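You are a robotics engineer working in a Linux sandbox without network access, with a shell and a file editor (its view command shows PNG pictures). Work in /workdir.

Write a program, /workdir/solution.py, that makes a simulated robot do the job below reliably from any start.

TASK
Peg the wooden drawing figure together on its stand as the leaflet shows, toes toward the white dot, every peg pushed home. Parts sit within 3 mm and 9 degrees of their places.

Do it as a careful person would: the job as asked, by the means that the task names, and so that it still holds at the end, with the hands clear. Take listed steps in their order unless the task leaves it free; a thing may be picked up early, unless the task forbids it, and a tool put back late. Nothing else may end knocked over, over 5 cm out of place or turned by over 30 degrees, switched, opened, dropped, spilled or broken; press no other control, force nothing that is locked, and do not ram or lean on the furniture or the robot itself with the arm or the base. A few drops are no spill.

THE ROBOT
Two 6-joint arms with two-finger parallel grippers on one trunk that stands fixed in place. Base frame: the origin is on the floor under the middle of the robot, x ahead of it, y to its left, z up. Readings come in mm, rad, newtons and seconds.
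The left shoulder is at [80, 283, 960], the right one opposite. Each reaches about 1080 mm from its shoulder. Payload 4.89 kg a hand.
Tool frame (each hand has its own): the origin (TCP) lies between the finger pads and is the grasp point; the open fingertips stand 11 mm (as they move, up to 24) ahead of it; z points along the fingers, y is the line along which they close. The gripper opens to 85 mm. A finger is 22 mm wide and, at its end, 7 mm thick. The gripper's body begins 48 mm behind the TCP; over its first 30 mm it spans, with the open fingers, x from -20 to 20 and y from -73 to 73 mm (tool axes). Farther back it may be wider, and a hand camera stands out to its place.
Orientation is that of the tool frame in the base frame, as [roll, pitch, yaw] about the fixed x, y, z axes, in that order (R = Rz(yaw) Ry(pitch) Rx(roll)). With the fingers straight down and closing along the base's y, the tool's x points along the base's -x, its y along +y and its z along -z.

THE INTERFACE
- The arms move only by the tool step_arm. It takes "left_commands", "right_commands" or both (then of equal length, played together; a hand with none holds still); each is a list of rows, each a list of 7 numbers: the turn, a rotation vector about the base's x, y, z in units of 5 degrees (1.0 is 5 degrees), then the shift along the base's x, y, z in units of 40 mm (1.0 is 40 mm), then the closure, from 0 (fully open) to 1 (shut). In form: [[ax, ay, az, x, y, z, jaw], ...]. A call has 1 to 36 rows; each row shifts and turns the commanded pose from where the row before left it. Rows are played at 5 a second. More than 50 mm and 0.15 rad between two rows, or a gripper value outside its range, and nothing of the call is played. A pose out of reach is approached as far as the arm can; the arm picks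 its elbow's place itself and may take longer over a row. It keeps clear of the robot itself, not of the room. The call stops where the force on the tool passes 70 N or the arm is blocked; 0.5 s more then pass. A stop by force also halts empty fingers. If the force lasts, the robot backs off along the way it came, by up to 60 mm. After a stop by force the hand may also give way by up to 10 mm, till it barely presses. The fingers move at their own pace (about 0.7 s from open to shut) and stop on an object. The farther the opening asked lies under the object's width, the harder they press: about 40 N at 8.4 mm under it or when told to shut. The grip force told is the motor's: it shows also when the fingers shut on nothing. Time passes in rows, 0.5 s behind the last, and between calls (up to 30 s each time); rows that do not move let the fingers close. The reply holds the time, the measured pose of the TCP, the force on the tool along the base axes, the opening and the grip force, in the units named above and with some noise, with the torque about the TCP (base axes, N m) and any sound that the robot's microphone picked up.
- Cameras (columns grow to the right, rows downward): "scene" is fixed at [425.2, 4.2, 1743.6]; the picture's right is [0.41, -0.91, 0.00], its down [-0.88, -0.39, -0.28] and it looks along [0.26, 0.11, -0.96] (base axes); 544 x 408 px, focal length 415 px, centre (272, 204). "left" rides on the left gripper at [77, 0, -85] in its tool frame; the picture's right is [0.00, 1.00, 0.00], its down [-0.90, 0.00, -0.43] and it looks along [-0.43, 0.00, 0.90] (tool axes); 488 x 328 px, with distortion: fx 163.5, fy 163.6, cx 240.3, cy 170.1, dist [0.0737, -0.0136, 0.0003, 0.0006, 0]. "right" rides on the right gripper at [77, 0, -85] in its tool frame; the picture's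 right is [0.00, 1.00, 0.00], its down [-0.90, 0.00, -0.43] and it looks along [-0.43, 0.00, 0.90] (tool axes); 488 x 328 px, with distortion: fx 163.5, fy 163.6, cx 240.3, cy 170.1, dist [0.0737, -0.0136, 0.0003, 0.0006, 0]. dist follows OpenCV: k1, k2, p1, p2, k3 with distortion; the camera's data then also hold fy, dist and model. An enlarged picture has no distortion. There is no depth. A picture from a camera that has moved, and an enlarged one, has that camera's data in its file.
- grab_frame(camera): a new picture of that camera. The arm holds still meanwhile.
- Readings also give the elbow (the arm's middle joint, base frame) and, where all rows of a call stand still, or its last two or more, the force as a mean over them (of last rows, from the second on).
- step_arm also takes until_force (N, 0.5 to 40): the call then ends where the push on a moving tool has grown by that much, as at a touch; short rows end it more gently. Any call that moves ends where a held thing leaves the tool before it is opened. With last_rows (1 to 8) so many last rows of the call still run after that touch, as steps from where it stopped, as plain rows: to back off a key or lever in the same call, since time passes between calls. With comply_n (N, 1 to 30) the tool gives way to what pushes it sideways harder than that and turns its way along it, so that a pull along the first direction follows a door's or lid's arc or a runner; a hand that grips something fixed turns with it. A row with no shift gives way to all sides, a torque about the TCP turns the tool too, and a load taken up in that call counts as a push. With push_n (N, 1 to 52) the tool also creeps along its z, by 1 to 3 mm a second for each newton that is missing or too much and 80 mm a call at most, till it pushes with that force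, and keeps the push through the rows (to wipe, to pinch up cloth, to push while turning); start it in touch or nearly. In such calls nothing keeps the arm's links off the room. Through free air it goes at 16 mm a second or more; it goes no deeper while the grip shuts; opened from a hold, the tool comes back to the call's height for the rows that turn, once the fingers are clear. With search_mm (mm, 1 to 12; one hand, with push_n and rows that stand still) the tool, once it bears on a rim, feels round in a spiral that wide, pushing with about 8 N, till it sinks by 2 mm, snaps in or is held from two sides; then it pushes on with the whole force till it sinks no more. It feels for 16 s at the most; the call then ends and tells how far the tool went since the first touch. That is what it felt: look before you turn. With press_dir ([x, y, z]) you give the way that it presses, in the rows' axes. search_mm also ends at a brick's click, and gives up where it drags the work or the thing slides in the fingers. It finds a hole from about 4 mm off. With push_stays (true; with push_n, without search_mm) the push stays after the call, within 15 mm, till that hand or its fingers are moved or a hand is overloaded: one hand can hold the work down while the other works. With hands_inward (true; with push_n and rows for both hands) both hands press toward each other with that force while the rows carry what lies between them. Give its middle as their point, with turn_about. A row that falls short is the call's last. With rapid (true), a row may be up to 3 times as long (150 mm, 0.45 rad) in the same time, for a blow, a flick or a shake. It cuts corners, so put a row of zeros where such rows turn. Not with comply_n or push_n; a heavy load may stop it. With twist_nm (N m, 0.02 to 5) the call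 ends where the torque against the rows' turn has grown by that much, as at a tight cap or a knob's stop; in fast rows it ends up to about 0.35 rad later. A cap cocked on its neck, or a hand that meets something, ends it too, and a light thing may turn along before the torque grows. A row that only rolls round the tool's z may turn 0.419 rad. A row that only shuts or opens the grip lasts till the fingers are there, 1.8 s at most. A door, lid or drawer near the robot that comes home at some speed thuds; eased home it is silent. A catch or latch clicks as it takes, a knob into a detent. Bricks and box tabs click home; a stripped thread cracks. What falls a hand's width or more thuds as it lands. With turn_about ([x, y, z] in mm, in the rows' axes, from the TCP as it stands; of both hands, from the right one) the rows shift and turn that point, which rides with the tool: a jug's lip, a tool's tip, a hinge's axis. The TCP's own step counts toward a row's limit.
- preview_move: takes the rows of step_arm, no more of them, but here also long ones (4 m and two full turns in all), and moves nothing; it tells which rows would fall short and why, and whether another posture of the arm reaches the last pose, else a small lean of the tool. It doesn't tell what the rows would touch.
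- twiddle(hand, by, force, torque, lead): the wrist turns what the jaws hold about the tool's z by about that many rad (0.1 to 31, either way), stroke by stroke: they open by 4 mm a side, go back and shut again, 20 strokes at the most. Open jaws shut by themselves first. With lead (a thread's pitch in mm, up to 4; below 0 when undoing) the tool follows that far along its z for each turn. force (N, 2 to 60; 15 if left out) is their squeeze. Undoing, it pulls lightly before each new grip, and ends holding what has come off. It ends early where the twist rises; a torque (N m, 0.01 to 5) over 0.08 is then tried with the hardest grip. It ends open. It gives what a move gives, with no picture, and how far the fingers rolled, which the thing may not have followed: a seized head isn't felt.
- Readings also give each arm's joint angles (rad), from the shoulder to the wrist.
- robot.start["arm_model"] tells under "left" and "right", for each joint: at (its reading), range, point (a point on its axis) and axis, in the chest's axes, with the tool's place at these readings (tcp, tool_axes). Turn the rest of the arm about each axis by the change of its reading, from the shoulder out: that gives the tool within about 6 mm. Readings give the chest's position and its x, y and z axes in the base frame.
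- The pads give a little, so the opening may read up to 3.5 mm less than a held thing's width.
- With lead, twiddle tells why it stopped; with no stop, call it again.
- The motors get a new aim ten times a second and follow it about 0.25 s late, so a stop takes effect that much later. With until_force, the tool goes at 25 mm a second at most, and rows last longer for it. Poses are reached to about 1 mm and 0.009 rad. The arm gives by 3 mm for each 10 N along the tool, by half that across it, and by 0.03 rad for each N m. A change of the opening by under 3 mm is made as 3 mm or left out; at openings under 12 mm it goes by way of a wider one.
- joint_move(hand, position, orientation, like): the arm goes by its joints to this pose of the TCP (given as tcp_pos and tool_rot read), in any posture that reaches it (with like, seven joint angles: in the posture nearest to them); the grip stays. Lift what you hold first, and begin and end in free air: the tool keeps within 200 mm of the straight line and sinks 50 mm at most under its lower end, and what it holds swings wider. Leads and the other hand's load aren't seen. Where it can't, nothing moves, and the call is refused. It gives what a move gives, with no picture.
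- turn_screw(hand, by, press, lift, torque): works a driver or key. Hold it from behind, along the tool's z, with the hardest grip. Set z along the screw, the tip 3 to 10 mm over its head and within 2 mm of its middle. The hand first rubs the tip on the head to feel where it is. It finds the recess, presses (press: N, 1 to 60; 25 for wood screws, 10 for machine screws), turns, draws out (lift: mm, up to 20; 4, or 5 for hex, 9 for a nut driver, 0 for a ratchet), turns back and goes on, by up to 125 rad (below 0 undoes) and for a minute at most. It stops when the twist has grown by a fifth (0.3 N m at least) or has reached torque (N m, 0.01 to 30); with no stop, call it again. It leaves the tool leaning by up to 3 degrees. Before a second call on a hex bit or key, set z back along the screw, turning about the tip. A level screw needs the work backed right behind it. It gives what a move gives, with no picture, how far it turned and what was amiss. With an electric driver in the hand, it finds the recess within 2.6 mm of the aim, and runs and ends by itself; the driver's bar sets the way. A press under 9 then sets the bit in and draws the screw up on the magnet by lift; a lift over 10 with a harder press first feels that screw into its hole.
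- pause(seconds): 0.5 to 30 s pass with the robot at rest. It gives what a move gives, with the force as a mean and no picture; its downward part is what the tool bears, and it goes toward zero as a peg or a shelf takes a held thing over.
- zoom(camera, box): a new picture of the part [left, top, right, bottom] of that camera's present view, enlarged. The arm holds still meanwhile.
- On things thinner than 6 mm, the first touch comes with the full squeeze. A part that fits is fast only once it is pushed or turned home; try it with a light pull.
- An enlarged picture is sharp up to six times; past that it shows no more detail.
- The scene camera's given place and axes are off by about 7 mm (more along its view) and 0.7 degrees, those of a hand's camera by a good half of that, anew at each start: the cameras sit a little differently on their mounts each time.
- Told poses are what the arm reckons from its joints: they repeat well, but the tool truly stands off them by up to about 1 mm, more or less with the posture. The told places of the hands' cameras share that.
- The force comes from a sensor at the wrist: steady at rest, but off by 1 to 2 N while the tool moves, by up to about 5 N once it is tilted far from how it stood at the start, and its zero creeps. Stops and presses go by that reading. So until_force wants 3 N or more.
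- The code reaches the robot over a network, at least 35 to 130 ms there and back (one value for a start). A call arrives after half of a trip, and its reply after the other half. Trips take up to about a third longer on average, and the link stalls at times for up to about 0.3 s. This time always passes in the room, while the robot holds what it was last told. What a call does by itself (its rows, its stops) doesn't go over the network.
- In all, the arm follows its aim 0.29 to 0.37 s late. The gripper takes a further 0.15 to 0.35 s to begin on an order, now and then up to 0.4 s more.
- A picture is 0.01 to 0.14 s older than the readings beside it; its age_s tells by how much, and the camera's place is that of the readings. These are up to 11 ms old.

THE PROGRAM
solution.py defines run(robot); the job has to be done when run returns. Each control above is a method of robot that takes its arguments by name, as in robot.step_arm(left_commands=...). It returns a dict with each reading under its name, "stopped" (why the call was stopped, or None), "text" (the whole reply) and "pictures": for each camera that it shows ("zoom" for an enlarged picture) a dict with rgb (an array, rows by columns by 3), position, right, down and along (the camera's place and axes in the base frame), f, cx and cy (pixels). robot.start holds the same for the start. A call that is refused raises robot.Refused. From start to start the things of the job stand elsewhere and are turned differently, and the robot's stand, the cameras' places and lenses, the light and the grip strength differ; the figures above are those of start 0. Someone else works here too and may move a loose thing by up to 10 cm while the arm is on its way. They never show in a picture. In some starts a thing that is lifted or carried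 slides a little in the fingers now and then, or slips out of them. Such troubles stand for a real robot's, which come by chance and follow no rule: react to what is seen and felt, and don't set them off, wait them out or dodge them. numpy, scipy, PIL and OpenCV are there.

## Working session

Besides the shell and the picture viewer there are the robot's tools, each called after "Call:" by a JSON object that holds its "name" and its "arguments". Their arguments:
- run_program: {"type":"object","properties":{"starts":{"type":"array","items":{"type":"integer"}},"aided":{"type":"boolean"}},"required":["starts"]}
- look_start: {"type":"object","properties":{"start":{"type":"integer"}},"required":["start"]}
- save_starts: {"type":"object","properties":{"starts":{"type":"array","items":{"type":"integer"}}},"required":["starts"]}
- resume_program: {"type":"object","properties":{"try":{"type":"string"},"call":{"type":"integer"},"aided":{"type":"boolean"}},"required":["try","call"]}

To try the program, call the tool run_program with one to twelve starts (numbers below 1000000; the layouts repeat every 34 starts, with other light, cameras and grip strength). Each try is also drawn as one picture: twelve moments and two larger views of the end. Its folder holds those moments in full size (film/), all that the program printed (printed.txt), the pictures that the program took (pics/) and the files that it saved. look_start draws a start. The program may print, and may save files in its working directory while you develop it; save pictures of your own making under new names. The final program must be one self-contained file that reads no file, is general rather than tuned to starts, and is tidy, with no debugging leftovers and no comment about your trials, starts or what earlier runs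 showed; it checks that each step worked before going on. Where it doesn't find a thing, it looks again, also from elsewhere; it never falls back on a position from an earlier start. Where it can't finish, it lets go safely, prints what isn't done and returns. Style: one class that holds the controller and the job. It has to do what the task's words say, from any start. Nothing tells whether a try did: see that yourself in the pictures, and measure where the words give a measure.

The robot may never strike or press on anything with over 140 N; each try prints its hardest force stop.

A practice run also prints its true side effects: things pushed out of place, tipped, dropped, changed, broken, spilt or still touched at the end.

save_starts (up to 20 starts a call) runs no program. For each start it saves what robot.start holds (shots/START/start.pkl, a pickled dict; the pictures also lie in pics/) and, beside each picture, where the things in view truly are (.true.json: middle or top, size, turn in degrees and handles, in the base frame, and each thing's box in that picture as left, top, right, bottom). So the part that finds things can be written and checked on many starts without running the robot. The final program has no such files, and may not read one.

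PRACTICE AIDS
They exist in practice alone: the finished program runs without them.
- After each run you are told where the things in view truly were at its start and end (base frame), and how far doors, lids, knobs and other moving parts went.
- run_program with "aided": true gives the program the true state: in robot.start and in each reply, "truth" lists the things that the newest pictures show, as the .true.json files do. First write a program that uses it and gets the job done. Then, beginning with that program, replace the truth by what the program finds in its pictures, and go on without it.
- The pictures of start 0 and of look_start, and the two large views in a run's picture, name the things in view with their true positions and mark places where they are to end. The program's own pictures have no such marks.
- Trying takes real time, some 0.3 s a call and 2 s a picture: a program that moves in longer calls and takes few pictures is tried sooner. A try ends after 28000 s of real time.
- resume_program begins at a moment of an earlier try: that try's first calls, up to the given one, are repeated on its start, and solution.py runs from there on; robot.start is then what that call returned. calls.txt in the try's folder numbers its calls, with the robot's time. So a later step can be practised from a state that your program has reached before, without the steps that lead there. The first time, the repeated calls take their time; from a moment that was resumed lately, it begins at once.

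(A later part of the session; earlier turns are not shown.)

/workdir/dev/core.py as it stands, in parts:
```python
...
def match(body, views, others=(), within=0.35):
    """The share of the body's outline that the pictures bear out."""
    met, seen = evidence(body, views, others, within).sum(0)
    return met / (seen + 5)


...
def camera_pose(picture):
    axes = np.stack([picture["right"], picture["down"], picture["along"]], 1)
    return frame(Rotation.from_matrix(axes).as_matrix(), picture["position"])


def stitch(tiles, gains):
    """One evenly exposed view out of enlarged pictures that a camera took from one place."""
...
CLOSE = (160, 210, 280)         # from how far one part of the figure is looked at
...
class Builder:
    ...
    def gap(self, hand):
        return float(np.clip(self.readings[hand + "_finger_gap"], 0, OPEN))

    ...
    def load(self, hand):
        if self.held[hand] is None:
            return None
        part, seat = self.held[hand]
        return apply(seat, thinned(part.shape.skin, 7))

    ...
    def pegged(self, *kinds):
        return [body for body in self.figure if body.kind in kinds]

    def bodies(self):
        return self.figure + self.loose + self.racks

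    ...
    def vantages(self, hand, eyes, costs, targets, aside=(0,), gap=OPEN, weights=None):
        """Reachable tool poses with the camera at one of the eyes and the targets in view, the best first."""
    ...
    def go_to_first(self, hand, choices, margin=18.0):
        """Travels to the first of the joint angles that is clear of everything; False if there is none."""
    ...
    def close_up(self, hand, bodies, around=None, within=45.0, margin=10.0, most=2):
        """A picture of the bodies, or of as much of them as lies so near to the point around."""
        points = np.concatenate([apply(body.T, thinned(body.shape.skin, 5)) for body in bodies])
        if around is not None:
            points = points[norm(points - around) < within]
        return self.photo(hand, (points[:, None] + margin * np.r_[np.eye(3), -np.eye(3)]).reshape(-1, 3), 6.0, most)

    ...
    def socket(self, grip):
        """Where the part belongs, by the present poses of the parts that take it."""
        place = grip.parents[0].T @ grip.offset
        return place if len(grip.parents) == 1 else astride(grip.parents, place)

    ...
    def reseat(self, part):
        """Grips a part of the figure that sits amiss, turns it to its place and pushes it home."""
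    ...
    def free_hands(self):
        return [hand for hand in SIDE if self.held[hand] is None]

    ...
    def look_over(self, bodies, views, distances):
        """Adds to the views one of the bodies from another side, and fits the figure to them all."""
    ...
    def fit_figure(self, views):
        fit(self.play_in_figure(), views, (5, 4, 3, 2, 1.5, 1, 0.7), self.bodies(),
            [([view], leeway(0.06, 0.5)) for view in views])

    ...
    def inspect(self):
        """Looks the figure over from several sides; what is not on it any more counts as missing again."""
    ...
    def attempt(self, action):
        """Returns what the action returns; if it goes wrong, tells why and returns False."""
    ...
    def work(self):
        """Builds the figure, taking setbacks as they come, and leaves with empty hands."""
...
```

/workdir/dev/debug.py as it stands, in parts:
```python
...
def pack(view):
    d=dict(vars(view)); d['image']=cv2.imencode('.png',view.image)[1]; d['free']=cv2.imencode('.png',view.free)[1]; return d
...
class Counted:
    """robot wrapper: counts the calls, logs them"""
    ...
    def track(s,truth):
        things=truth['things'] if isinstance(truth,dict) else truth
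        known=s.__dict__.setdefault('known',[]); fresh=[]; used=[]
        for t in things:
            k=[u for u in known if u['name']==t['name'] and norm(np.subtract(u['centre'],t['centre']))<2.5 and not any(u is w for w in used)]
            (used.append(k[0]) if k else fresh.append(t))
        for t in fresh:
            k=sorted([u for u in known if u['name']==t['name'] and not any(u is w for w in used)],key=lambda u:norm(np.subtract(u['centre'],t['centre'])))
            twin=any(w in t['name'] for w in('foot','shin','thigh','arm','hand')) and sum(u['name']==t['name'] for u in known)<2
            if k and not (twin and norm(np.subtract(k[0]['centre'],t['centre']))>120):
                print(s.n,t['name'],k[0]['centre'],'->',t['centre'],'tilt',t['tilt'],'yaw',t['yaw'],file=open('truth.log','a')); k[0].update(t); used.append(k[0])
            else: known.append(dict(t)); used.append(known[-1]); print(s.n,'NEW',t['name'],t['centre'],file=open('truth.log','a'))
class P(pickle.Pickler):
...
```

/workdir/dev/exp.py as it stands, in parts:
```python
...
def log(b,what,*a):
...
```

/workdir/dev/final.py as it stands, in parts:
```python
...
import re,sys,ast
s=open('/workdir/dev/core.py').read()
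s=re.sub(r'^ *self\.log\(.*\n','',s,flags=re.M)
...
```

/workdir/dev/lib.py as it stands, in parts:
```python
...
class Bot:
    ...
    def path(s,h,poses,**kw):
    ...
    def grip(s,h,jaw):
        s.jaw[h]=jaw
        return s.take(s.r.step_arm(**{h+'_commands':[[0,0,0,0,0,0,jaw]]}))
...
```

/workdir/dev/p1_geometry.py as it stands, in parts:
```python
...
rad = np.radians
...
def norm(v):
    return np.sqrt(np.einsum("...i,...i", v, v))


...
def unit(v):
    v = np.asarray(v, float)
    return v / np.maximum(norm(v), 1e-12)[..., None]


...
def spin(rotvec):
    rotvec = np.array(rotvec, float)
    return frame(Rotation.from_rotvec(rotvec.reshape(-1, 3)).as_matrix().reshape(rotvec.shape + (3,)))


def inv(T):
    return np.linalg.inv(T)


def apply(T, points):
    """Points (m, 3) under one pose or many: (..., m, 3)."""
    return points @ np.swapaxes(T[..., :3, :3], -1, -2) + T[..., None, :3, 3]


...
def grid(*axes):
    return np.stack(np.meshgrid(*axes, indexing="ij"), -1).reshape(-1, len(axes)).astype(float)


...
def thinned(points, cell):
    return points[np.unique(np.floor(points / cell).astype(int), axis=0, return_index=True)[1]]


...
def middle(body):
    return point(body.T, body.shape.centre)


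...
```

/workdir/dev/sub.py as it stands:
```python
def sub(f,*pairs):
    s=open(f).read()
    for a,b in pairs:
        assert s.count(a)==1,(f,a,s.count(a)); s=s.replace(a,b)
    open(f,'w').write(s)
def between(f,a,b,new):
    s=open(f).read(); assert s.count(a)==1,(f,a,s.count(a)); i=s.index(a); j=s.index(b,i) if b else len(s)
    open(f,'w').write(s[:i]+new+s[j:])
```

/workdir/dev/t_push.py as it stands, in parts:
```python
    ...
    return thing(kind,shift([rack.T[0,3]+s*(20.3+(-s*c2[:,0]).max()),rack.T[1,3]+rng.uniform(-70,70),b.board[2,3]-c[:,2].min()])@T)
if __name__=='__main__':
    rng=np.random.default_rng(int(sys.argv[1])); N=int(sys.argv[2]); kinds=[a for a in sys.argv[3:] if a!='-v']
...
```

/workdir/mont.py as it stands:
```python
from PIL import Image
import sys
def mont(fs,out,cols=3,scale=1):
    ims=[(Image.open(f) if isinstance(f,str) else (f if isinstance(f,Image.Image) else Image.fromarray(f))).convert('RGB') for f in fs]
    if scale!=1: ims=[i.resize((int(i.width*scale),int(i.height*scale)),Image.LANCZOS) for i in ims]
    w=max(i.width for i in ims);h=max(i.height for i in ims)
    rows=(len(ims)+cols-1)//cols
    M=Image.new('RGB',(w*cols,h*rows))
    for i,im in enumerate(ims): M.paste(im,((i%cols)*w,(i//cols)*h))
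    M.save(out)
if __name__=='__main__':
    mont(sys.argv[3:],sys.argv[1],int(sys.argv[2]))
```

Call:
{"name": "run_program", "arguments": {"starts": [20,21,22,23,24,25,26]}}

```text
start 20: the program ran to its end; ended at 1514 s after 1211 calls; force stops 0; side effects: none; picture: runs/031_start20/film.png
truly, at the start (base frame, mm): figure stand middle [805.0, 50.0, 748.0], turned -90.0 degrees; wooden foot middle [687.0, 121.0, 753.0], turned -147.0 degrees; wooden shin middle [690.0, 363.0, 772.0], turned -90.0 degrees; wooden thigh middle [948.0, 305.0, 765.0], turned 21.0 degrees; wooden foot middle [639.0, 182.0, 753.0], turned -44.0 degrees; wooden shin middle [880.0, -263.0, 772.0], turned -90.0 degrees; wooden thigh middle [950.0, -319.0, 765.0], turned -177.0 degrees; wooden pelvis middle [821.0, 224.0, 757.0], turned -14.0 degrees; waist ball middle [650.0, -218.0, 752.0], turned -60.0 degrees; wooden chest middle [688.0, -23.0, 767.0], turned -54.0 degrees; wooden neck middle [908.0, 162.0, 750.0], turned 28.0 degrees; wooden head middle [785.0, -107.0, 760.0], turned -90.0 degrees; red beret middle [907.0, 236.0, 748.0], turned 109.0 degrees; wooden upper arm middle [839.0, 268.0, 764.0], turned 10.0 degrees; wooden forearm middle [601.0, 290.0, 752.0], turned -11.0 degrees; wooden hand middle [690.0, 285.0, 758.0], turned -90.0 degrees
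truly, at the end (base frame, mm): figure stand middle [806.0, 49.0, 748.0], turned -90.0 degrees; wooden foot middle [798.0, 37.0, 763.0], turned -90.0 degrees; wooden shin middle [807.0, 62.0, 801.0], turned -4.0 degrees; wooden thigh middle [807.0, 62.0, 858.0], turned 4.0 degrees; wooden foot middle [798.0, 62.0, 763.0], turned -90.0 degrees; wooden shin middle [806.0, 37.0, 801.0], turned -1.0 degrees; wooden thigh middle [806.0, 37.0, 858.0], turned -17.0 degrees; wooden pelvis middle [806.0, 50.0, 902.0], turned -91.0 degrees; waist ball middle [806.0, 50.0, 925.0], turned 35.0 degrees; wooden chest middle [806.0, 49.0, 958.0], turned -90.0 degrees; wooden neck middle [806.0, 50.0, 985.0], turned 107.0 degrees; wooden head middle [806.0, 50.0, 1007.0], turned -138.0 degrees; red beret middle [806.0, 50.0, 1028.0], turned 173.0 degrees; wooden upper arm middle [806.0, 91.0, 997.0], turned -24.0 degrees; wooden forearm middle [806.0, 113.0, 1029.0], turned -60.0 degrees; wooden hand middle [806.0, 131.0, 1054.0], turned -94.0 degrees
The figure stands whole on its stand.

start 21: the program ran to its end; ended at 1477 s after 1186 calls; force stops 0; side effects: none; picture: runs/031_start21/film.png
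truly, at the start (base frame, mm): figure stand middle [781.0, 29.0, 748.0], turned 103.0 degrees; wooden foot middle [915.0, 83.0, 753.0], turned -137.0 degrees; wooden shin middle [690.0, 363.0, 772.0], turned -90.0 degrees; wooden thigh middle [637.0, 412.0, 747.0], turned -11.0 degrees; wooden foot middle [632.0, 66.0, 753.0], turned 43.0 degrees; wooden shin middle [880.0, -263.0, 772.0], turned -90.0 degrees; wooden thigh middle [831.0, -231.0, 747.0], turned 167.0 degrees; wooden pelvis middle [738.0, 184.0, 757.0], turned -86.0 degrees; waist ball middle [635.0, -283.0, 752.0], turned -36.0 degrees; wooden chest middle [913.0, -84.0, 767.0], turned 79.0 degrees; wooden neck middle [732.0, 248.0, 750.0], turned -96.0 degrees; wooden head middle [785.0, -107.0, 760.0], turned -90.0 degrees; red beret middle [824.0, 286.0, 749.0], turned -70.0 degrees; wooden upper arm middle [834.0, 147.0, 764.0], turned 156.0 degrees; wooden forearm middle [607.0, 260.0, 752.0], turned 37.0 degrees; wooden hand middle [690.0, 285.0, 758.0], turned -90.0 degrees
truly, at the end (base frame, mm): figure stand middle [781.0, 27.0, 748.0], turned 102.0 degrees; wooden foot middle [787.0, 41.0, 763.0], turned 102.0 degrees; wooden shin middle [779.0, 39.0, 801.0], turned 149.0 degrees; wooden thigh middle [779.0, 39.0, 858.0], turned 12.0 degrees; wooden foot middle [793.0, 17.0, 763.0], turned 102.0 degrees; wooden shin middle [784.0, 15.0, 801.0], turned -169.0 degrees; wooden thigh middle [784.0, 15.0, 858.0], turned 87.0 degrees; wooden pelvis middle [781.0, 27.0, 902.0], turned 102.0 degrees; waist ball middle [781.0, 27.0, 925.0], turned -21.0 degrees; wooden chest middle [781.0, 27.0, 958.0], turned 102.0 degrees; wooden neck middle [781.0, 27.0, 985.0], turned -114.0 degrees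; wooden head middle [781.0, 27.0, 1007.0], turned 118.0 degrees; red beret middle [781.0, 27.0, 1028.0], turned 130.0 degrees; wooden upper arm middle [773.0, 68.0, 997.0], turned -74.0 degrees; wooden forearm middle [795.0, -35.0, 1029.0], turned -122.0 degrees; wooden hand middle [765.0, 106.0, 1054.0], turned 103.0 degrees
The figure stands whole on its stand.

start 22: the program ran to its end; ended at 1604 s after 1284 calls; force stops 0; side effects: none; picture: runs/031_start22/film.png
truly, at the start (base frame, mm): figure stand middle [799.0, 58.0, 748.0], turned -89.0 degrees; wooden foot middle [762.0, 174.0, 754.0], turned 179.0 degrees; wooden shin middle [679.0, 369.0, 772.0], turned -89.0 degrees; wooden thigh middle [938.0, 375.0, 745.0], turned -61.0 degrees; wooden foot middle [646.0, 136.0, 753.0], turned -18.0 degrees; wooden shin middle [879.0, -254.0, 772.0], turned -89.0 degrees; wooden thigh middle [938.0, -273.0, 747.0], turned -61.0 degrees; wooden pelvis middle [776.0, 292.0, 759.0], turned -89.0 degrees; waist ball middle [708.0, -321.0, 752.0], turned -107.0 degrees; wooden chest middle [777.0, -44.0, 767.0], turned 170.0 degrees; wooden neck middle [835.0, 156.0, 750.0], turned 136.0 degrees; wooden head middle [674.0, -8.0, 758.0], turned -15.0 degrees; red beret middle [728.0, 271.0, 749.0], turned 4.0 degrees; wooden upper arm middle [839.0, 280.0, 764.0], turned -160.0 degrees; wooden forearm middle [707.0, 414.0, 760.0], turned 45.0 degrees; wooden hand middle [681.0, 291.0, 758.0], turned -89.0 degrees
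truly, at the end (base frame, mm): figure stand middle [798.0, 58.0, 748.0], turned -90.0 degrees; wooden foot middle [790.0, 70.0, 763.0], turned -90.0 degrees; wooden shin middle [799.0, 70.0, 801.0], turned -6.0 degrees; wooden thigh middle [798.0, 45.0, 858.0], turned -102.0 degrees; wooden foot middle [789.0, 45.0, 763.0], turned -90.0 degrees; wooden shin middle [798.0, 45.0, 801.0], turned 3.0 degrees; wooden thigh middle [799.0, 70.0, 858.0], turned 75.0 degrees; wooden pelvis middle [798.0, 58.0, 902.0], turned -91.0 degrees; waist ball middle [798.0, 58.0, 925.0], turned -52.0 degrees; wooden chest middle [798.0, 58.0, 958.0], turned 90.0 degrees; wooden neck middle [798.0, 58.0, 985.0], turned -74.0 degrees; wooden head middle [798.0, 58.0, 1007.0], turned 28.0 degrees; red beret middle [799.0, 58.0, 1028.0], turned -61.0 degrees; wooden upper arm middle [798.0, 100.0, 997.0], turned -59.0 degrees; wooden forearm middle [798.0, 121.0, 1030.0], turned -82.0 degrees; wooden hand middle [798.0, -24.0, 1054.0], turned -92.0 degrees
Setback at 1368 s: the right arm was stopped on its way: stopped in row 9 (right hand): the held thing left the tool; the commanded pose is now the measured one.
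The figure stands whole on its stand.

start 23: the program ran to its end; ended at 1489 s after 1250 calls; force stops 0; side effects: none; picture: runs/031_start23/film.png
truly, at the start (base frame, mm): figure stand middle [712.0, 102.0, 748.0], turned 7.0 degrees; wooden foot middle [763.0, 201.0, 746.0], turned 171.0 degrees; wooden shin middle [690.0, 413.0, 772.0], turned -90.0 degrees; wooden thigh middle [922.0, 375.0, 747.0], turned -172.0 degrees; wooden foot middle [645.0, -50.0, 753.0], turned 5.0 degrees; wooden shin middle [880.0, -213.0, 772.0], turned -90.0 degrees; wooden thigh middle [746.0, -240.0, 747.0], turned 2.0 degrees; wooden pelvis middle [826.0, 341.0, 757.0], turned 71.0 degrees; waist ball middle [835.0, -208.0, 752.0], turned -144.0 degrees; wooden chest middle [879.0, 37.0, 767.0], turned -46.0 degrees; wooden neck middle [878.0, 120.0, 750.0], turned 38.0 degrees; wooden head middle [922.0, -51.0, 758.0], turned 22.0 degrees; red beret middle [912.0, 321.0, 749.0], turned 42.0 degrees; wooden upper arm middle [887.0, 216.0, 764.0], turned 111.0 degrees; wooden forearm middle [633.0, 310.0, 760.0], turned 8.0 degrees; wooden hand middle [690.0, 335.0, 758.0], turned -90.0 degrees
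truly, at the end (base frame, mm): figure stand middle [712.0, 102.0, 748.0], turned 5.0 degrees; wooden foot middle [700.0, 92.0, 763.0], turned 4.0 degrees; wooden shin middle [700.0, 101.0, 801.0], turned 115.0 degrees; wooden thigh middle [700.0, 101.0, 858.0], turned 96.0 degrees; wooden foot middle [725.0, 94.0, 763.0], turned 4.0 degrees; wooden shin middle [724.0, 103.0, 801.0], turned -92.0 degrees; wooden thigh middle [725.0, 103.0, 858.0], turned 133.0 degrees; wooden pelvis middle [712.0, 102.0, 902.0], turned 5.0 degrees; waist ball middle [712.0, 102.0, 925.0], turned -130.0 degrees; wooden chest middle [712.0, 102.0, 958.0], turned -174.0 degrees; wooden neck middle [712.0, 102.0, 985.0], turned -118.0 degrees; wooden head middle [712.0, 102.0, 1007.0], turned 117.0 degrees; red beret middle [712.0, 102.0, 1028.0], turned 55.0 degrees; wooden upper arm middle [671.0, 98.0, 997.0], turned 125.0 degrees; wooden forearm middle [775.0, 108.0, 1029.0], turned 18.0 degrees; wooden hand middle [793.0, 110.0, 1054.0], turned 13.0 degrees
The figure stands whole on its stand.

start 24: the program ran to its end; ended at 1594 s after 1305 calls; force stops 0; side effects: none; picture: runs/031_start24/film.png
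truly, at the start (base frame, mm): figure stand middle [805.0, -50.0, 748.0], turned -90.0 degrees; wooden foot middle [698.0, 4.0, 753.0], turned -152.0 degrees; wooden shin middle [690.0, 263.0, 772.0], turned -90.0 degrees; wooden thigh middle [735.0, 239.0, 747.0], turned 5.0 degrees; wooden foot middle [616.0, -318.0, 753.0], turned 108.0 degrees; wooden shin middle [880.0, -363.0, 772.0], turned -90.0 degrees; wooden thigh middle [834.0, -371.0, 747.0], turned -7.0 degrees; wooden pelvis middle [847.0, 60.0, 757.0], turned 14.0 degrees; waist ball middle [749.0, -423.0, 752.0], turned 158.0 degrees; wooden chest middle [683.0, -81.0, 767.0], turned 96.0 degrees; wooden neck middle [734.0, 40.0, 750.0], turned -175.0 degrees; wooden head middle [619.0, -17.0, 758.0], turned -68.0 degrees; red beret middle [827.0, 188.0, 749.0], turned -54.0 degrees; wooden upper arm middle [740.0, 80.0, 764.0], turned -12.0 degrees; wooden forearm middle [641.0, 310.0, 760.0], turned -47.0 degrees; wooden hand middle [690.0, 185.0, 758.0], turned -90.0 degrees
truly, at the end (base frame, mm): figure stand middle [806.0, -49.0, 748.0], turned -90.0 degrees; wooden foot middle [798.0, -62.0, 763.0], turned -90.0 degrees; wooden shin middle [807.0, -37.0, 801.0], turned -3.0 degrees; wooden thigh middle [807.0, -37.0, 858.0], turned 30.0 degrees; wooden foot middle [798.0, -37.0, 763.0], turned -90.0 degrees; wooden shin middle [807.0, -62.0, 801.0], turned 4.0 degrees; wooden thigh middle [807.0, -62.0, 858.0], turned 179.0 degrees; wooden pelvis middle [807.0, -49.0, 902.0], turned -90.0 degrees; waist ball middle [807.0, -49.0, 925.0], turned -104.0 degrees; wooden chest middle [807.0, -49.0, 958.0], turned 91.0 degrees; wooden neck middle [807.0, -49.0, 985.0], turned 153.0 degrees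; wooden head middle [807.0, -49.0, 1007.0], turned 64.0 degrees; red beret middle [807.0, -49.0, 1028.0], turned -82.0 degrees; wooden upper arm middle [806.0, -8.0, 997.0], turned 1.0 degrees; wooden forearm middle [805.0, 14.0, 1029.0], turned -25.0 degrees; wooden hand middle [805.0, 33.0, 1053.0], turned 92.0 degrees
Setback at 789 s: the chest is not where it was.
The figure stands whole on its stand.

start 25: the program ran to its end; ended at 1604 s after 1243 calls; force stops 0; side effects: none; picture: runs/031_start25/film.png
truly, at the start (base frame, mm): figure stand middle [740.0, 141.0, 748.0], turned -59.0 degrees; wooden foot middle [872.0, 213.0, 753.0], turned 127.0 degrees; wooden shin middle [740.0, 413.0, 772.0], turned -90.0 degrees; wooden thigh middle [803.0, 457.0, 747.0], turned -51.0 degrees; wooden foot middle [858.0, 45.0, 753.0], turned 73.0 degrees; wooden shin middle [930.0, -213.0, 772.0], turned -90.0 degrees; wooden thigh middle [1041.0, -238.0, 739.0], turned 146.0 degrees; wooden pelvis middle [961.0, 177.0, 757.0], turned 80.0 degrees; waist ball middle [738.0, -273.0, 752.0], turned 152.0 degrees; wooden chest middle [960.0, -23.0, 767.0], turned -111.0 degrees; wooden neck middle [782.0, 258.0, 750.0], turned 106.0 degrees; wooden head middle [665.0, -69.0, 758.0], turned 60.0 degrees; red beret middle [793.0, 305.0, 748.0], turned -172.0 degrees; wooden upper arm middle [966.0, 271.0, 764.0], turned 100.0 degrees; wooden forearm middle [974.0, 454.0, 760.0], turned 0.0 degrees; wooden hand middle [740.0, 335.0, 758.0], turned -90.0 degrees
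truly, at the end (base frame, mm): figure stand middle [742.0, 141.0, 748.0], turned -60.0 degrees; wooden foot middle [728.0, 147.0, 763.0], turned -60.0 degrees; wooden shin middle [735.0, 152.0, 801.0], turned 30.0 degrees; wooden thigh middle [735.0, 152.0, 858.0], turned -46.0 degrees; wooden foot middle [740.0, 126.0, 763.0], turned -60.0 degrees; wooden shin middle [748.0, 130.0, 801.0], turned -77.0 degrees; wooden thigh middle [748.0, 130.0, 858.0], turned 128.0 degrees; wooden pelvis middle [742.0, 141.0, 902.0], turned -60.0 degrees; wooden chest middle [742.0, 141.0, 958.0], turned -59.0 degrees; wooden neck middle [742.0, 141.0, 985.0], turned 41.0 degrees; wooden head middle [742.0, 141.0, 1007.0], turned 3.0 degrees; red beret middle [742.0, 141.0, 1028.0], turned 44.0 degrees; wooden upper arm middle [720.0, 177.0, 997.0], turned 5.0 degrees; wooden forearm middle [709.0, 196.0, 1029.0], turned 4.0 degrees; wooden hand middle [700.0, 211.0, 1053.0], turned 119.0 degrees; wooden upper arm middle [763.0, 105.0, 997.0], turned 117.0 degrees
The figure stands whole on its stand.

start 26: the program ran to its end; ended at 1665 s after 1377 calls; force stops 0; side effects: none; picture: runs/031_start26/film.png
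truly, at the start (base frame, mm): figure stand middle [788.0, -70.0, 748.0], turned 74.0 degrees; wooden foot middle [833.0, 92.0, 753.0], turned -139.0 degrees; wooden shin middle [790.0, 263.0, 772.0], turned -90.0 degrees; wooden thigh middle [942.0, 300.0, 747.0], turned 105.0 degrees; wooden foot middle [713.0, -278.0, 753.0], turned 162.0 degrees; wooden shin middle [980.0, -363.0, 772.0], turned -90.0 degrees; wooden thigh middle [733.0, -430.0, 747.0], turned 120.0 degrees; wooden pelvis middle [955.0, 34.0, 757.0], turned 167.0 degrees; waist ball middle [831.0, -281.0, 752.0], turned 58.0 degrees; wooden chest middle [776.0, -208.0, 769.0], turned 117.0 degrees; wooden neck middle [990.0, -7.0, 750.0], turned -95.0 degrees; wooden head middle [746.0, 73.0, 758.0], turned 164.0 degrees; red beret middle [934.0, 197.0, 749.0], turned -68.0 degrees; wooden upper arm middle [964.0, -52.0, 764.0], turned -84.0 degrees; wooden forearm middle [924.0, 255.0, 760.0], turned -24.0 degrees; wooden hand middle [790.0, 185.0, 758.0], turned -90.0 degrees
truly, at the end (base frame, mm): figure stand middle [789.0, -71.0, 748.0], turned 74.0 degrees; wooden foot middle [801.0, -61.0, 763.0], turned 75.0 degrees; wooden shin middle [792.0, -59.0, 801.0], turned 167.0 degrees; wooden thigh middle [792.0, -59.0, 858.0], turned -20.0 degrees; wooden foot middle [794.0, -85.0, 763.0], turned 74.0 degrees; wooden shin middle [785.0, -83.0, 801.0], turned 34.0 degrees; wooden thigh middle [785.0, -83.0, 858.0], turned 75.0 degrees; wooden pelvis middle [789.0, -71.0, 902.0], turned 75.0 degrees; waist ball middle [789.0, -71.0, 925.0], turned -33.0 degrees; wooden chest middle [789.0, -71.0, 958.0], turned 74.0 degrees; wooden neck middle [789.0, -71.0, 985.0], turned -61.0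 degrees; wooden head middle [789.0, -71.0, 1007.0], turned -61.0 degrees; red beret middle [788.0, -71.0, 1028.0], turned -91.0 degrees; wooden upper arm middle [800.0, -31.0, 997.0], turned -169.0 degrees; wooden forearm middle [806.0, -10.0, 1029.0], turned 8.0 degrees; wooden hand middle [811.0, 8.0, 1053.0], turned -108.0 degrees
Setback at 969 s: the left arm was stopped on its way: stopped in row 16 (left hand): the held thing left the tool; the commanded pose is now the measured one.
Setback at 1269 s: the upper arm is not where it was.
The figure stands whole on its stand.
```

```bash
cd /workdir; ls runs/031_start23 runs/031_start23/film; ls runs/031_start23/pics | wc -l; ls runs/031_start23/pics | tail -5; tail -5 runs/031_start23/calls.txt | cut -c1-200; ls runs/029_start42; tail -8 runs/029_start42/log.txt | cut -c1-200; df -h /workdir | tail -1
```

```text
runs/031_start23:
calls.txt
film
film.png
pics
printed.txt
solution.py

runs/031_start23/film:
00_0s.png
01_38s.png
02_87s.png
03_132s.png
04_210s.png
05_353s.png
06_493s.png
07_753s.png
08_884s.png
09_1033s.png
10_1290s.png
11_1489s.png
1122
986_zoom.png
987_zoom.json
987_zoom.png
994_zoom.json
994_zoom.png
1246 1479.6 s step_arm
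1247 1480.7 s pause
1248 1480.7 s zoom
1249 1484.7 s step_arm
1250 1488.9 s step_arm
calls.log
calls.txt
ck.txt
ck_1025.pkl
ck_1074.pkl
ck_1126.pkl
ck_182.pkl
ck_242.pkl
ck_304.pkl
ck_357.pkl
ck_413.pkl
ck_468.pkl
ck_520.pkl
ck_567.pkl
ck_618.pkl
ck_672.pkl
ck_725.pkl
ck_779.pkl
ck_780.pkl
ck_831.pkl
ck_883.pkl
ck_932.pkl
ck_979.pkl
dbg
film
film.png
log.txt
mem.txt
pics
printed.txt
solution.py
truth.log
1165 t1472      upper arm [-2.8 0.8 -0.0 0.1 0.3 0.3] [43.0 -0.3 242.3]
1165 t1472      upper arm [2.1 -1.5 0.1 -0.1 -0.2 0.2] [-44.0 0.5 242.1]
1165 t1472      forearm [2.3 -1.4 0.1 -0.2 -0.4 0.5] [-66.2 0.7 274.5]
1165 t1472      forearm [1.7 -0.1 -0.1 -0.1 -0.3 0.4] [64.7 -0.4 274.8]
1165 t1472      hand [0.1 -2.0 1.7 -0.4 -0.1 -0.0] [-84.2 0.9 298.2]
1165 t1472      hand [0.6 0.3 1.3 0.2 0.3 0.2] [81.9 -0.2 299.4]
1174 t1488   seat [0.3 -2.0 3.2 -0.4 -0.1 -0.1] 0.84
1184 t1498   seat [0.4 0.3 1.1 0.2 0.2 0.1] 0.66
/dev/vda        252G   14G   68G  17% /
```

View /workdir/runs/031_start23/film.png

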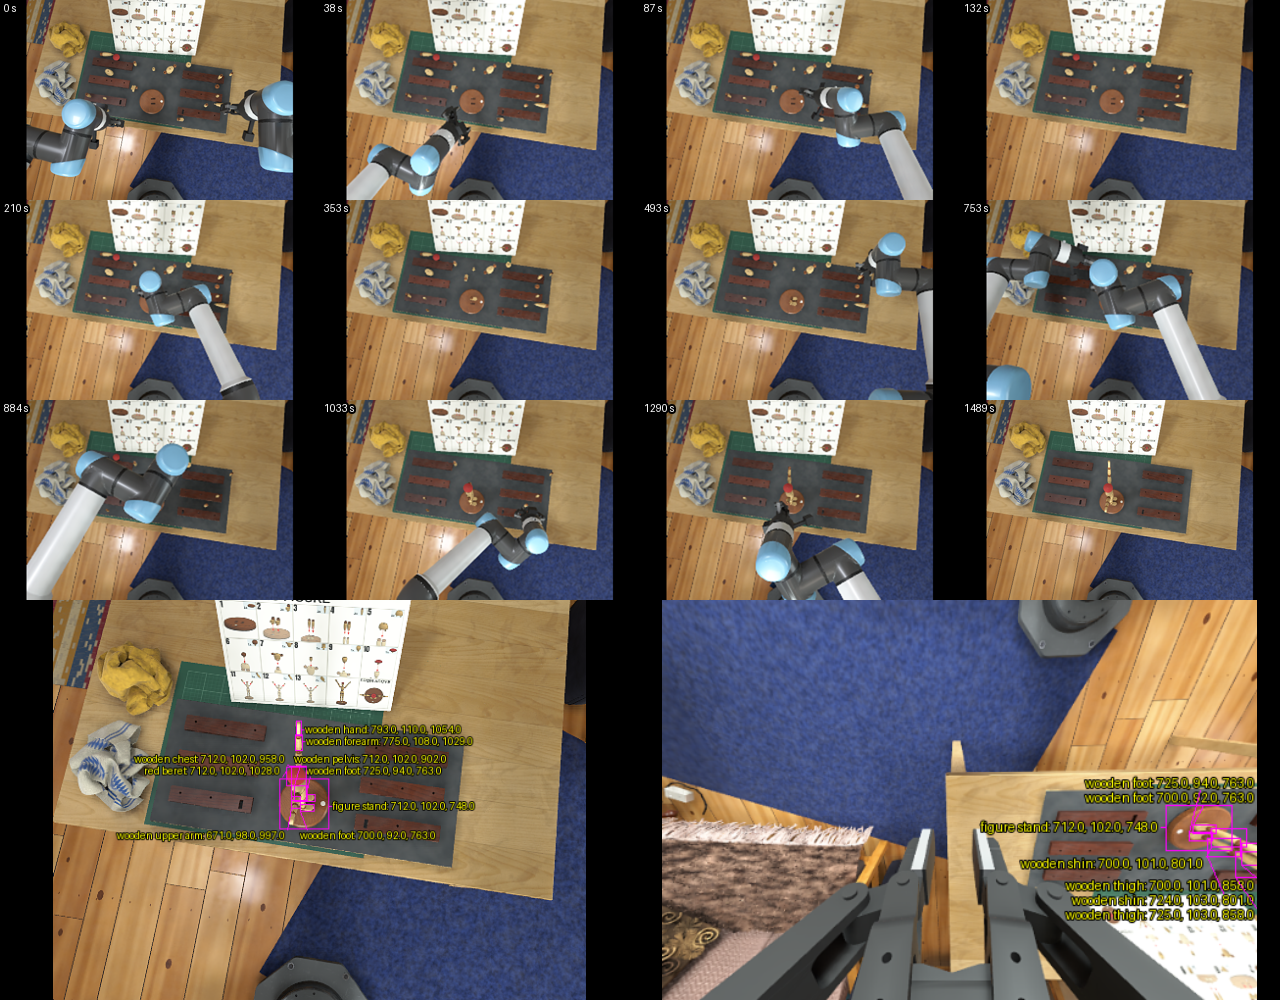

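```bash
cd /workdir; cat runs/031_start23/pics/1243_zoom.json 2>/dev/null | head -30; ls runs/031_start23/pics | sort -n | tail -60 | grep png | tr '\n' ' '; cat > dev/lastviews.py <<'E'
import sys,os,json,glob
sys.path.insert(0,'/workdir/dev')
from debug import *
def groups(run):
    fs=sorted(glob.glob(f'/workdir/runs/{run}/pics/*_zoom.png'),key=lambda f:int(os.path.basename(f).split('_')[0]))
    out=[]
    for f in fs:
        j=json.load(open(f[:-3]+'json')); n=int(os.path.basename(f).split('_')[0]); j['file']=f; j['n']=n
        if out and n==out[-1][-1]['n']+1 and norm(np.subtract(j['position'],out[-1][-1]['position']))<2: out[-1].append(j)
        else: out.append([j])
    return out
def view_of(g):
    for j in g: j['rgb']=cv2.imread(j['file'])[...,::-1]
    return stitch(g,np.ones(3))
if __name__=='__main__':
    rows=[]
    for run in sys.argv[2:]:
        ims=[]
        for g in groups(run)[-7:]:
            im=view_of(g).image; s=250/max(im.shape[:2]); im=cv2.resize(im,None,fx=s,fy=s,interpolation=cv2.INTER_AREA)
            c=np.zeros((250,250,3),np.uint8); c[:im.shape[0],:im.shape[1]]=im[:250,:250]; ims.append(c)
        r=np.concatenate(ims,1); cv2.putText(r,run[-2:],(3,20),0,.7,(255,255,0),2); rows.append(r)
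    cv2.imwrite(sys.argv[1],np.concatenate(rows)[...,::-1])
E
python dev/lastviews.py v.png 031_start2{0,1,2,3,4,5,6}
```

```text
{"position": [694.1, 186.4, 1158.2], "right": [0.7963, 0.4982, -0.343], "down": [0.5421, -0.336, 0.7703], "along": [0.2684, -0.7993, -0.5376], "f": 824.6, "cx": 682.9, "cy": 768.1, "age_s": 0.021}1261_zoom.png 1262_zoom.png 1263_zoom.png 1266_zoom.png 1267_zoom.png 1268_zoom.png 1269_zoom.png 1270_zoom.png 1271_zoom.png 1274_zoom.png 1275_zoom.png 1276_zoom.png 1277_zoom.png 1278_zoom.png 1281_zoom.png 1282_zoom.png 1283_zoom.png 1284_zoom.png 1285_zoom.png 1286_zoom.png 1287_zoom.png 1288_zoom.png 1289_zoom.png 1292_zoom.png 1295_zoom.png 1296_zoom.png 1301_zoom.png 1302_zoom.png 1305_zoom.png 1308_zoom.png 
```

View /workdir/v.png

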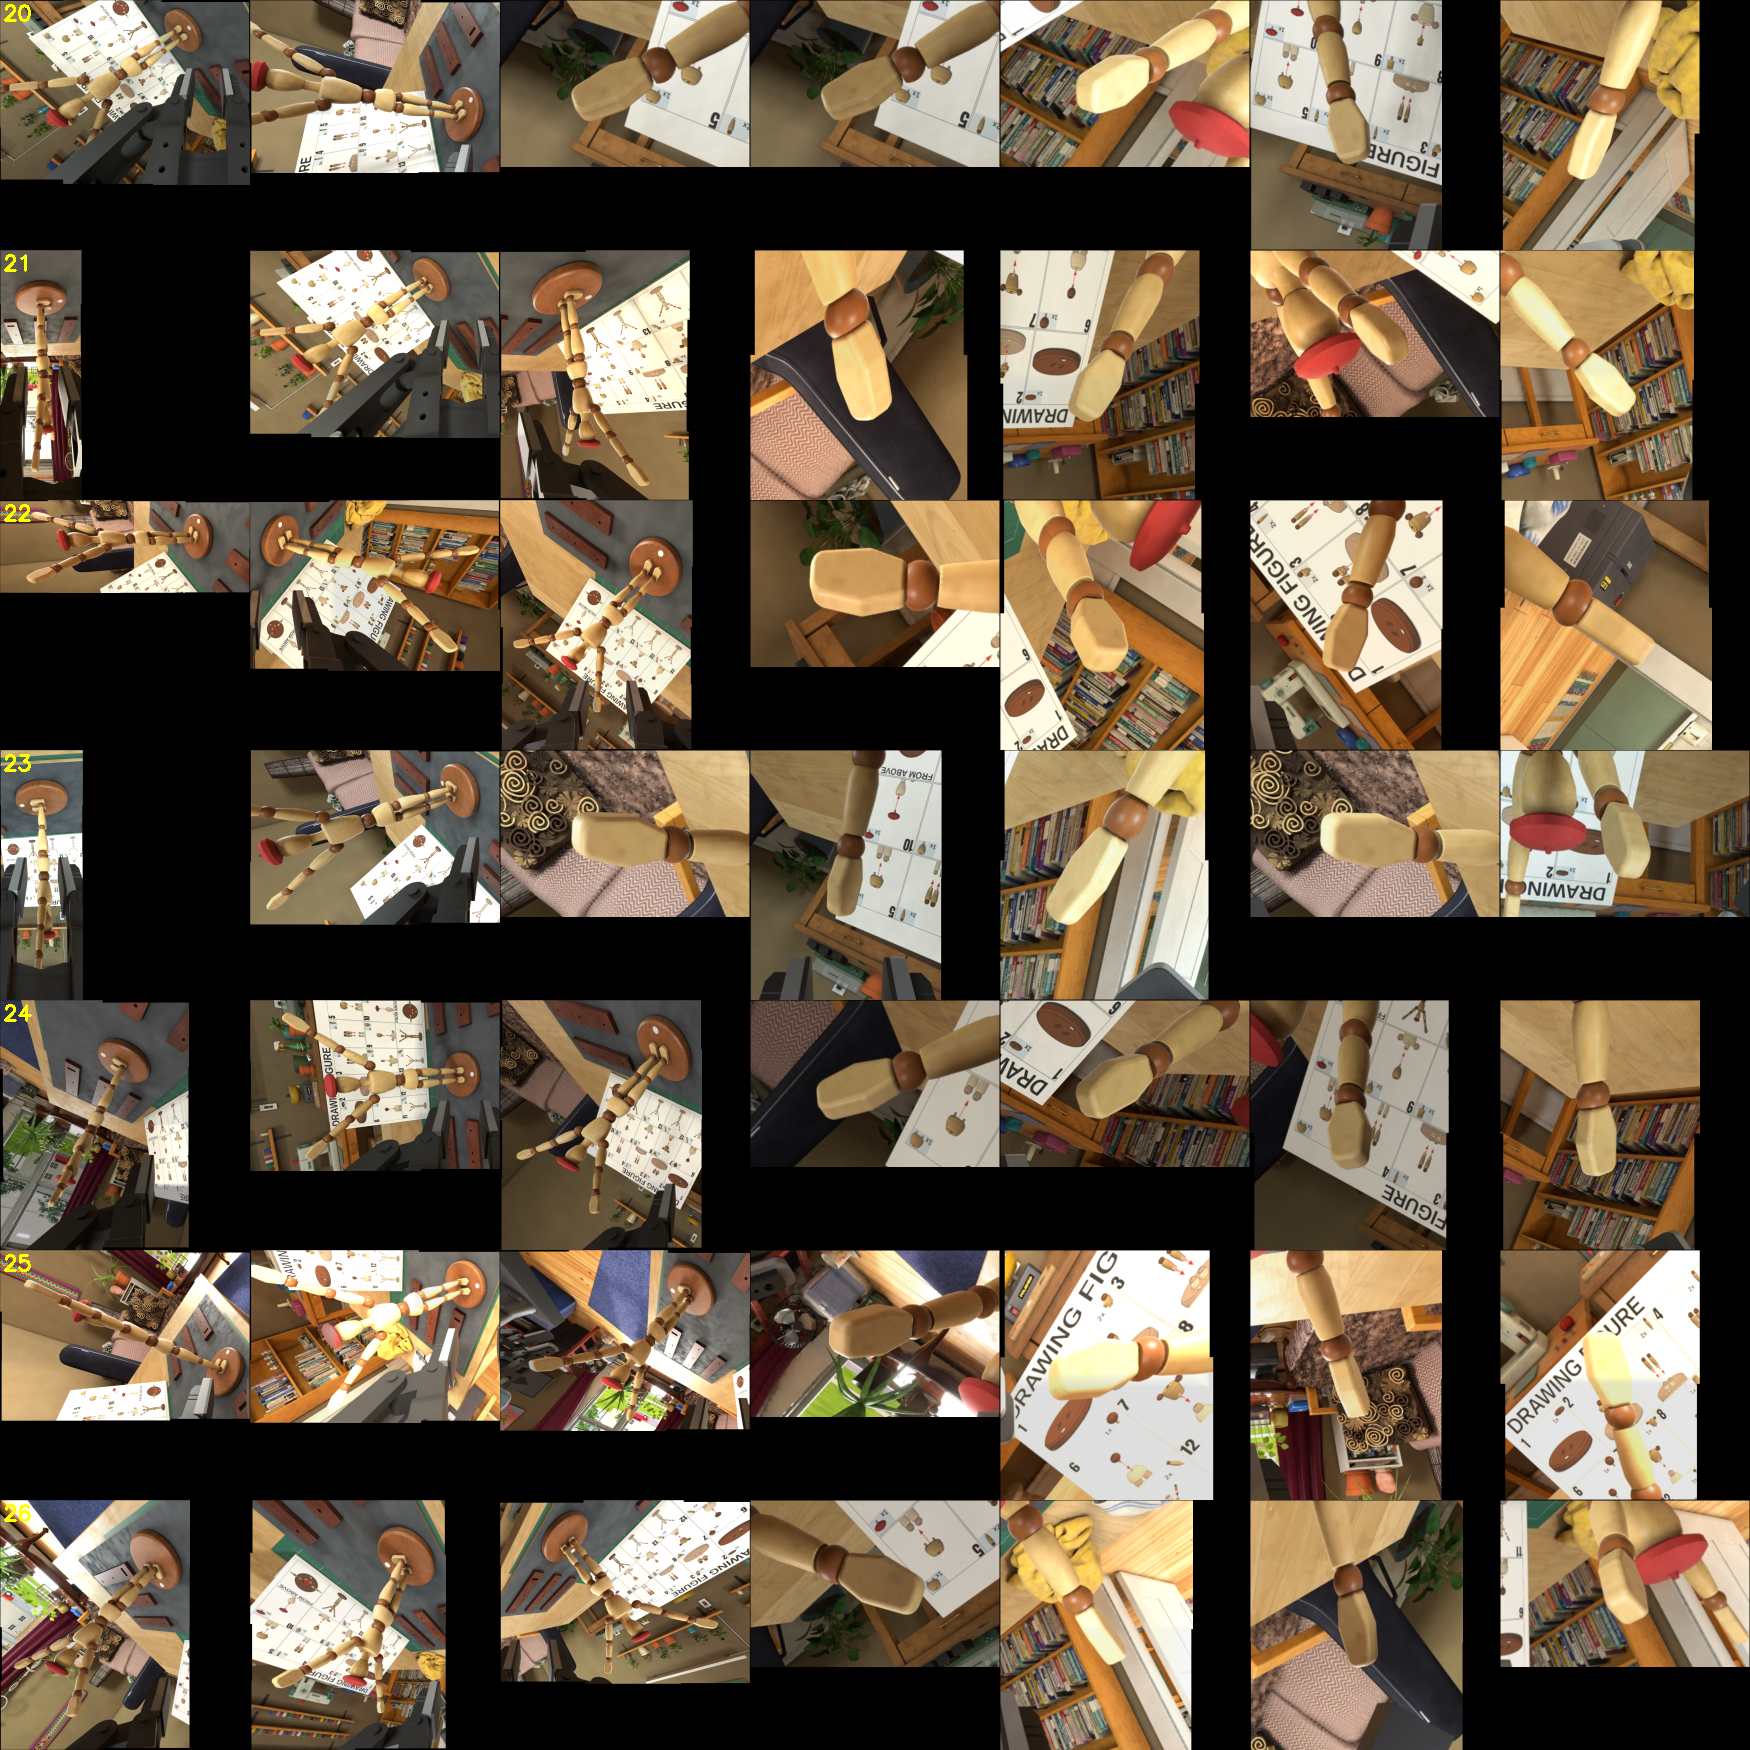

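```bash
cd /workdir; grep -h "hand" runs/029_start42/truth.log | tail -12; grep -A14 "GRIP hand" runs/029_start42/log.txt | grep -E "GRIP|sight|depth|seat|square" | cut -c1-120; python - <<'E'
import json,glob
f=glob.glob('shots/3/pics/*scene.true.json')+glob.glob('shots/3/*.true.json')
t=json.load(open(f[0])); t=t['things'] if isinstance(t,dict) else t
print([x for x in t if 'hand' in x['name']])
E
```

```text
1 NEW wooden hand [690.0, 235.0, 758.0]
1091 wooden hand [690.0, 235.0, 758.0] -> [690.0, 235.0, 778.0] tilt 1 yaw -88.0
1092 NEW wooden hand [764.0, 94.0, 1092.0]
1096 wooden hand [764.0, 94.0, 1092.0] -> [758.0, 81.0, 1070.0] tilt 35 yaw -111.0
1108 wooden hand [758.0, 81.0, 1070.0] -> [757.0, 79.0, 1065.0] tilt 35 yaw -112.0
1111 wooden hand [757.0, 79.0, 1065.0] -> [754.0, 72.0, 1054.0] tilt 35 yaw -111.0
1025 t1322 GRIP hand at[785 -314 762] t0>33 r0/w8/d8/x0=1.4
1056 t1366   sight [0.1 0.6 0.7 -0.2 -0.4 17.1] [36 42 44 46] [79 82 93 106]
1066 t1372   depth [-0.1 0.7 -0.5 0.7 0.1 -0.2] [-1.0 0.5 1.2]
1066 t1372   square -0.62
1074 t1379   seat [-0.1 -2.0 0.1 -0.4 -0.1 0.0] 0.81 0.82
1074 t1379 GRIP hand at[691 235 761] t0>32 l0/w8/d8/x0=1.4
1107 t1429   sight [1.2 -0.5 0.5 -1.2 -0.3 16.9] [38 45 48 57] [71 83 95 105]
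1118 t1436   depth [-0.1 -1.6 0.3 0.2 -0.3 -0.1] [2.3 -1.4 1.2]
1118 t1436   square -0.71
1126 t1442   seat [0.8 0.3 1.5 0.2 0.3 0.3] 0.85 10.39
[{'name': 'wooden hand', 'centre': [740.0, 235.0, 758.0], 'size': [15.0, 8.0, 36.0], 'yaw': -90.0, 'tilt': 0, 'foot_top_z': [740.0, 776.0], 'box': [190, 323, 197, 330]}]
```

```bash
cd /workdir; python - <<'E'
import sys; sys.path.insert(0,'dev')
from sub import *
sub('dev/debug.py',('''        known=s.__dict__.setdefault('known',[]); fresh=[]; used=[]
''','''        known=s.__dict__.setdefault('known',[]); fresh=[]; used=[]
        last=s.__dict__.setdefault('last',{})
        for t in things:
            if t['name'] in('wooden hand','figure stand','wooden chest'):
                if t['name']=='wooden hand' and t['centre'][2]>1000 and (t['yaw'],t['tilt'])!=tuple(last.get(t['name'],{}).get(k) for k in('yaw','tilt')):
                    print(s.n,'TRUE hand',t['centre'],'tilt',t['tilt'],'yawerr',(t['yaw']-last['figure stand']['yaw']+90)%180-90,file=open('log.txt','a'))
                last[t['name']]=t
'''))
E
cat > solution.py <<'E'
import sys, os; sys.path.insert(0,'/workdir/dev')
from exp import *
class T(Builder):
    def listed(self):
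        c=np.array(self.robot.last['wooden hand']['centre'])
        return min(self.pegged('hand'),key=lambda p:norm(middle(p)-c))
    def sample_views(self,tag):
        part=self.listed(); views=self.inspect(); start=[b.T for b in self.figure]
        close=[]
        for _ in range(2): self.look_over([part],close,CLOSE)
        extra=[]
        targets=thinned(apply(part.T,part.shape.skin),12); c=middle(part)
        for k,local_way in enumerate([(0,0,1),(1,.45,.3),(1,-.45,.3),(-1,.45,1),(-1,-.45,1)]):
            P0=part.T[:3,:3].copy()
            if P0[2,0]>0: P0[:,:2]*=-1
            way=unit(P0@np.array(local_way,float))
            sp=grid(*[(-.15,0,.15)]*3); eyes=np.concatenate([c+d*unit(way+sp) for d in (140,180,240)]); costs=np.concatenate([norm(sp)*2+d for d in (0,.3,.8)])
            for hand in self.free_hands()[::-1 if c[1]<self.board[1,3] else 1]:
                if self.go_to_first(hand,self.vantages(hand,eyes,costs,targets,(0,-22,22),self.gap(hand))[0],14):
                    extra.append(self.close_up(hand,[part],most=2)); extra[-1].k=k; break
        P(open(f'tw_{tag}.pkl','wb')).dump(([pack(v) for v in views],[pack(v) for v in close],[pack(v) for v in extra],self.figure,part,self.robot.last))
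        self.fit_figure(views+close); self.log('seat',part.grip,close,match(part,close,self.bodies(),.5))
    def twist(self,deg):
        part=self.listed(); keep=self.socket(part.grip); parent=part.grip.parents[0]; rel=inv(parent.T)@keep
        part.grip.offset=part.grip.offset@spin(rad(deg)*Z); part.reseats=0
        self.log('TWIST',deg); self.reseat(part); self.amiss=[]
        part.grip.offset=rel; part.grip.place=keep
def run(robot):
    b=T(Counted(robot)); b.work()
    if not b.checked: return
    b.attempt(lambda:b.sample_views(0))
    for k,deg in enumerate(b.random.permutation([7,-9]).tolist()+[0],1):
        b.attempt(lambda:b.twist(deg)); b.attempt(b.withdraw)
        if len(b.figure)<19: break
        b.attempt(lambda:b.sample_views(k))
    b.attempt(b.withdraw)
E
```

```text
(no output)
```

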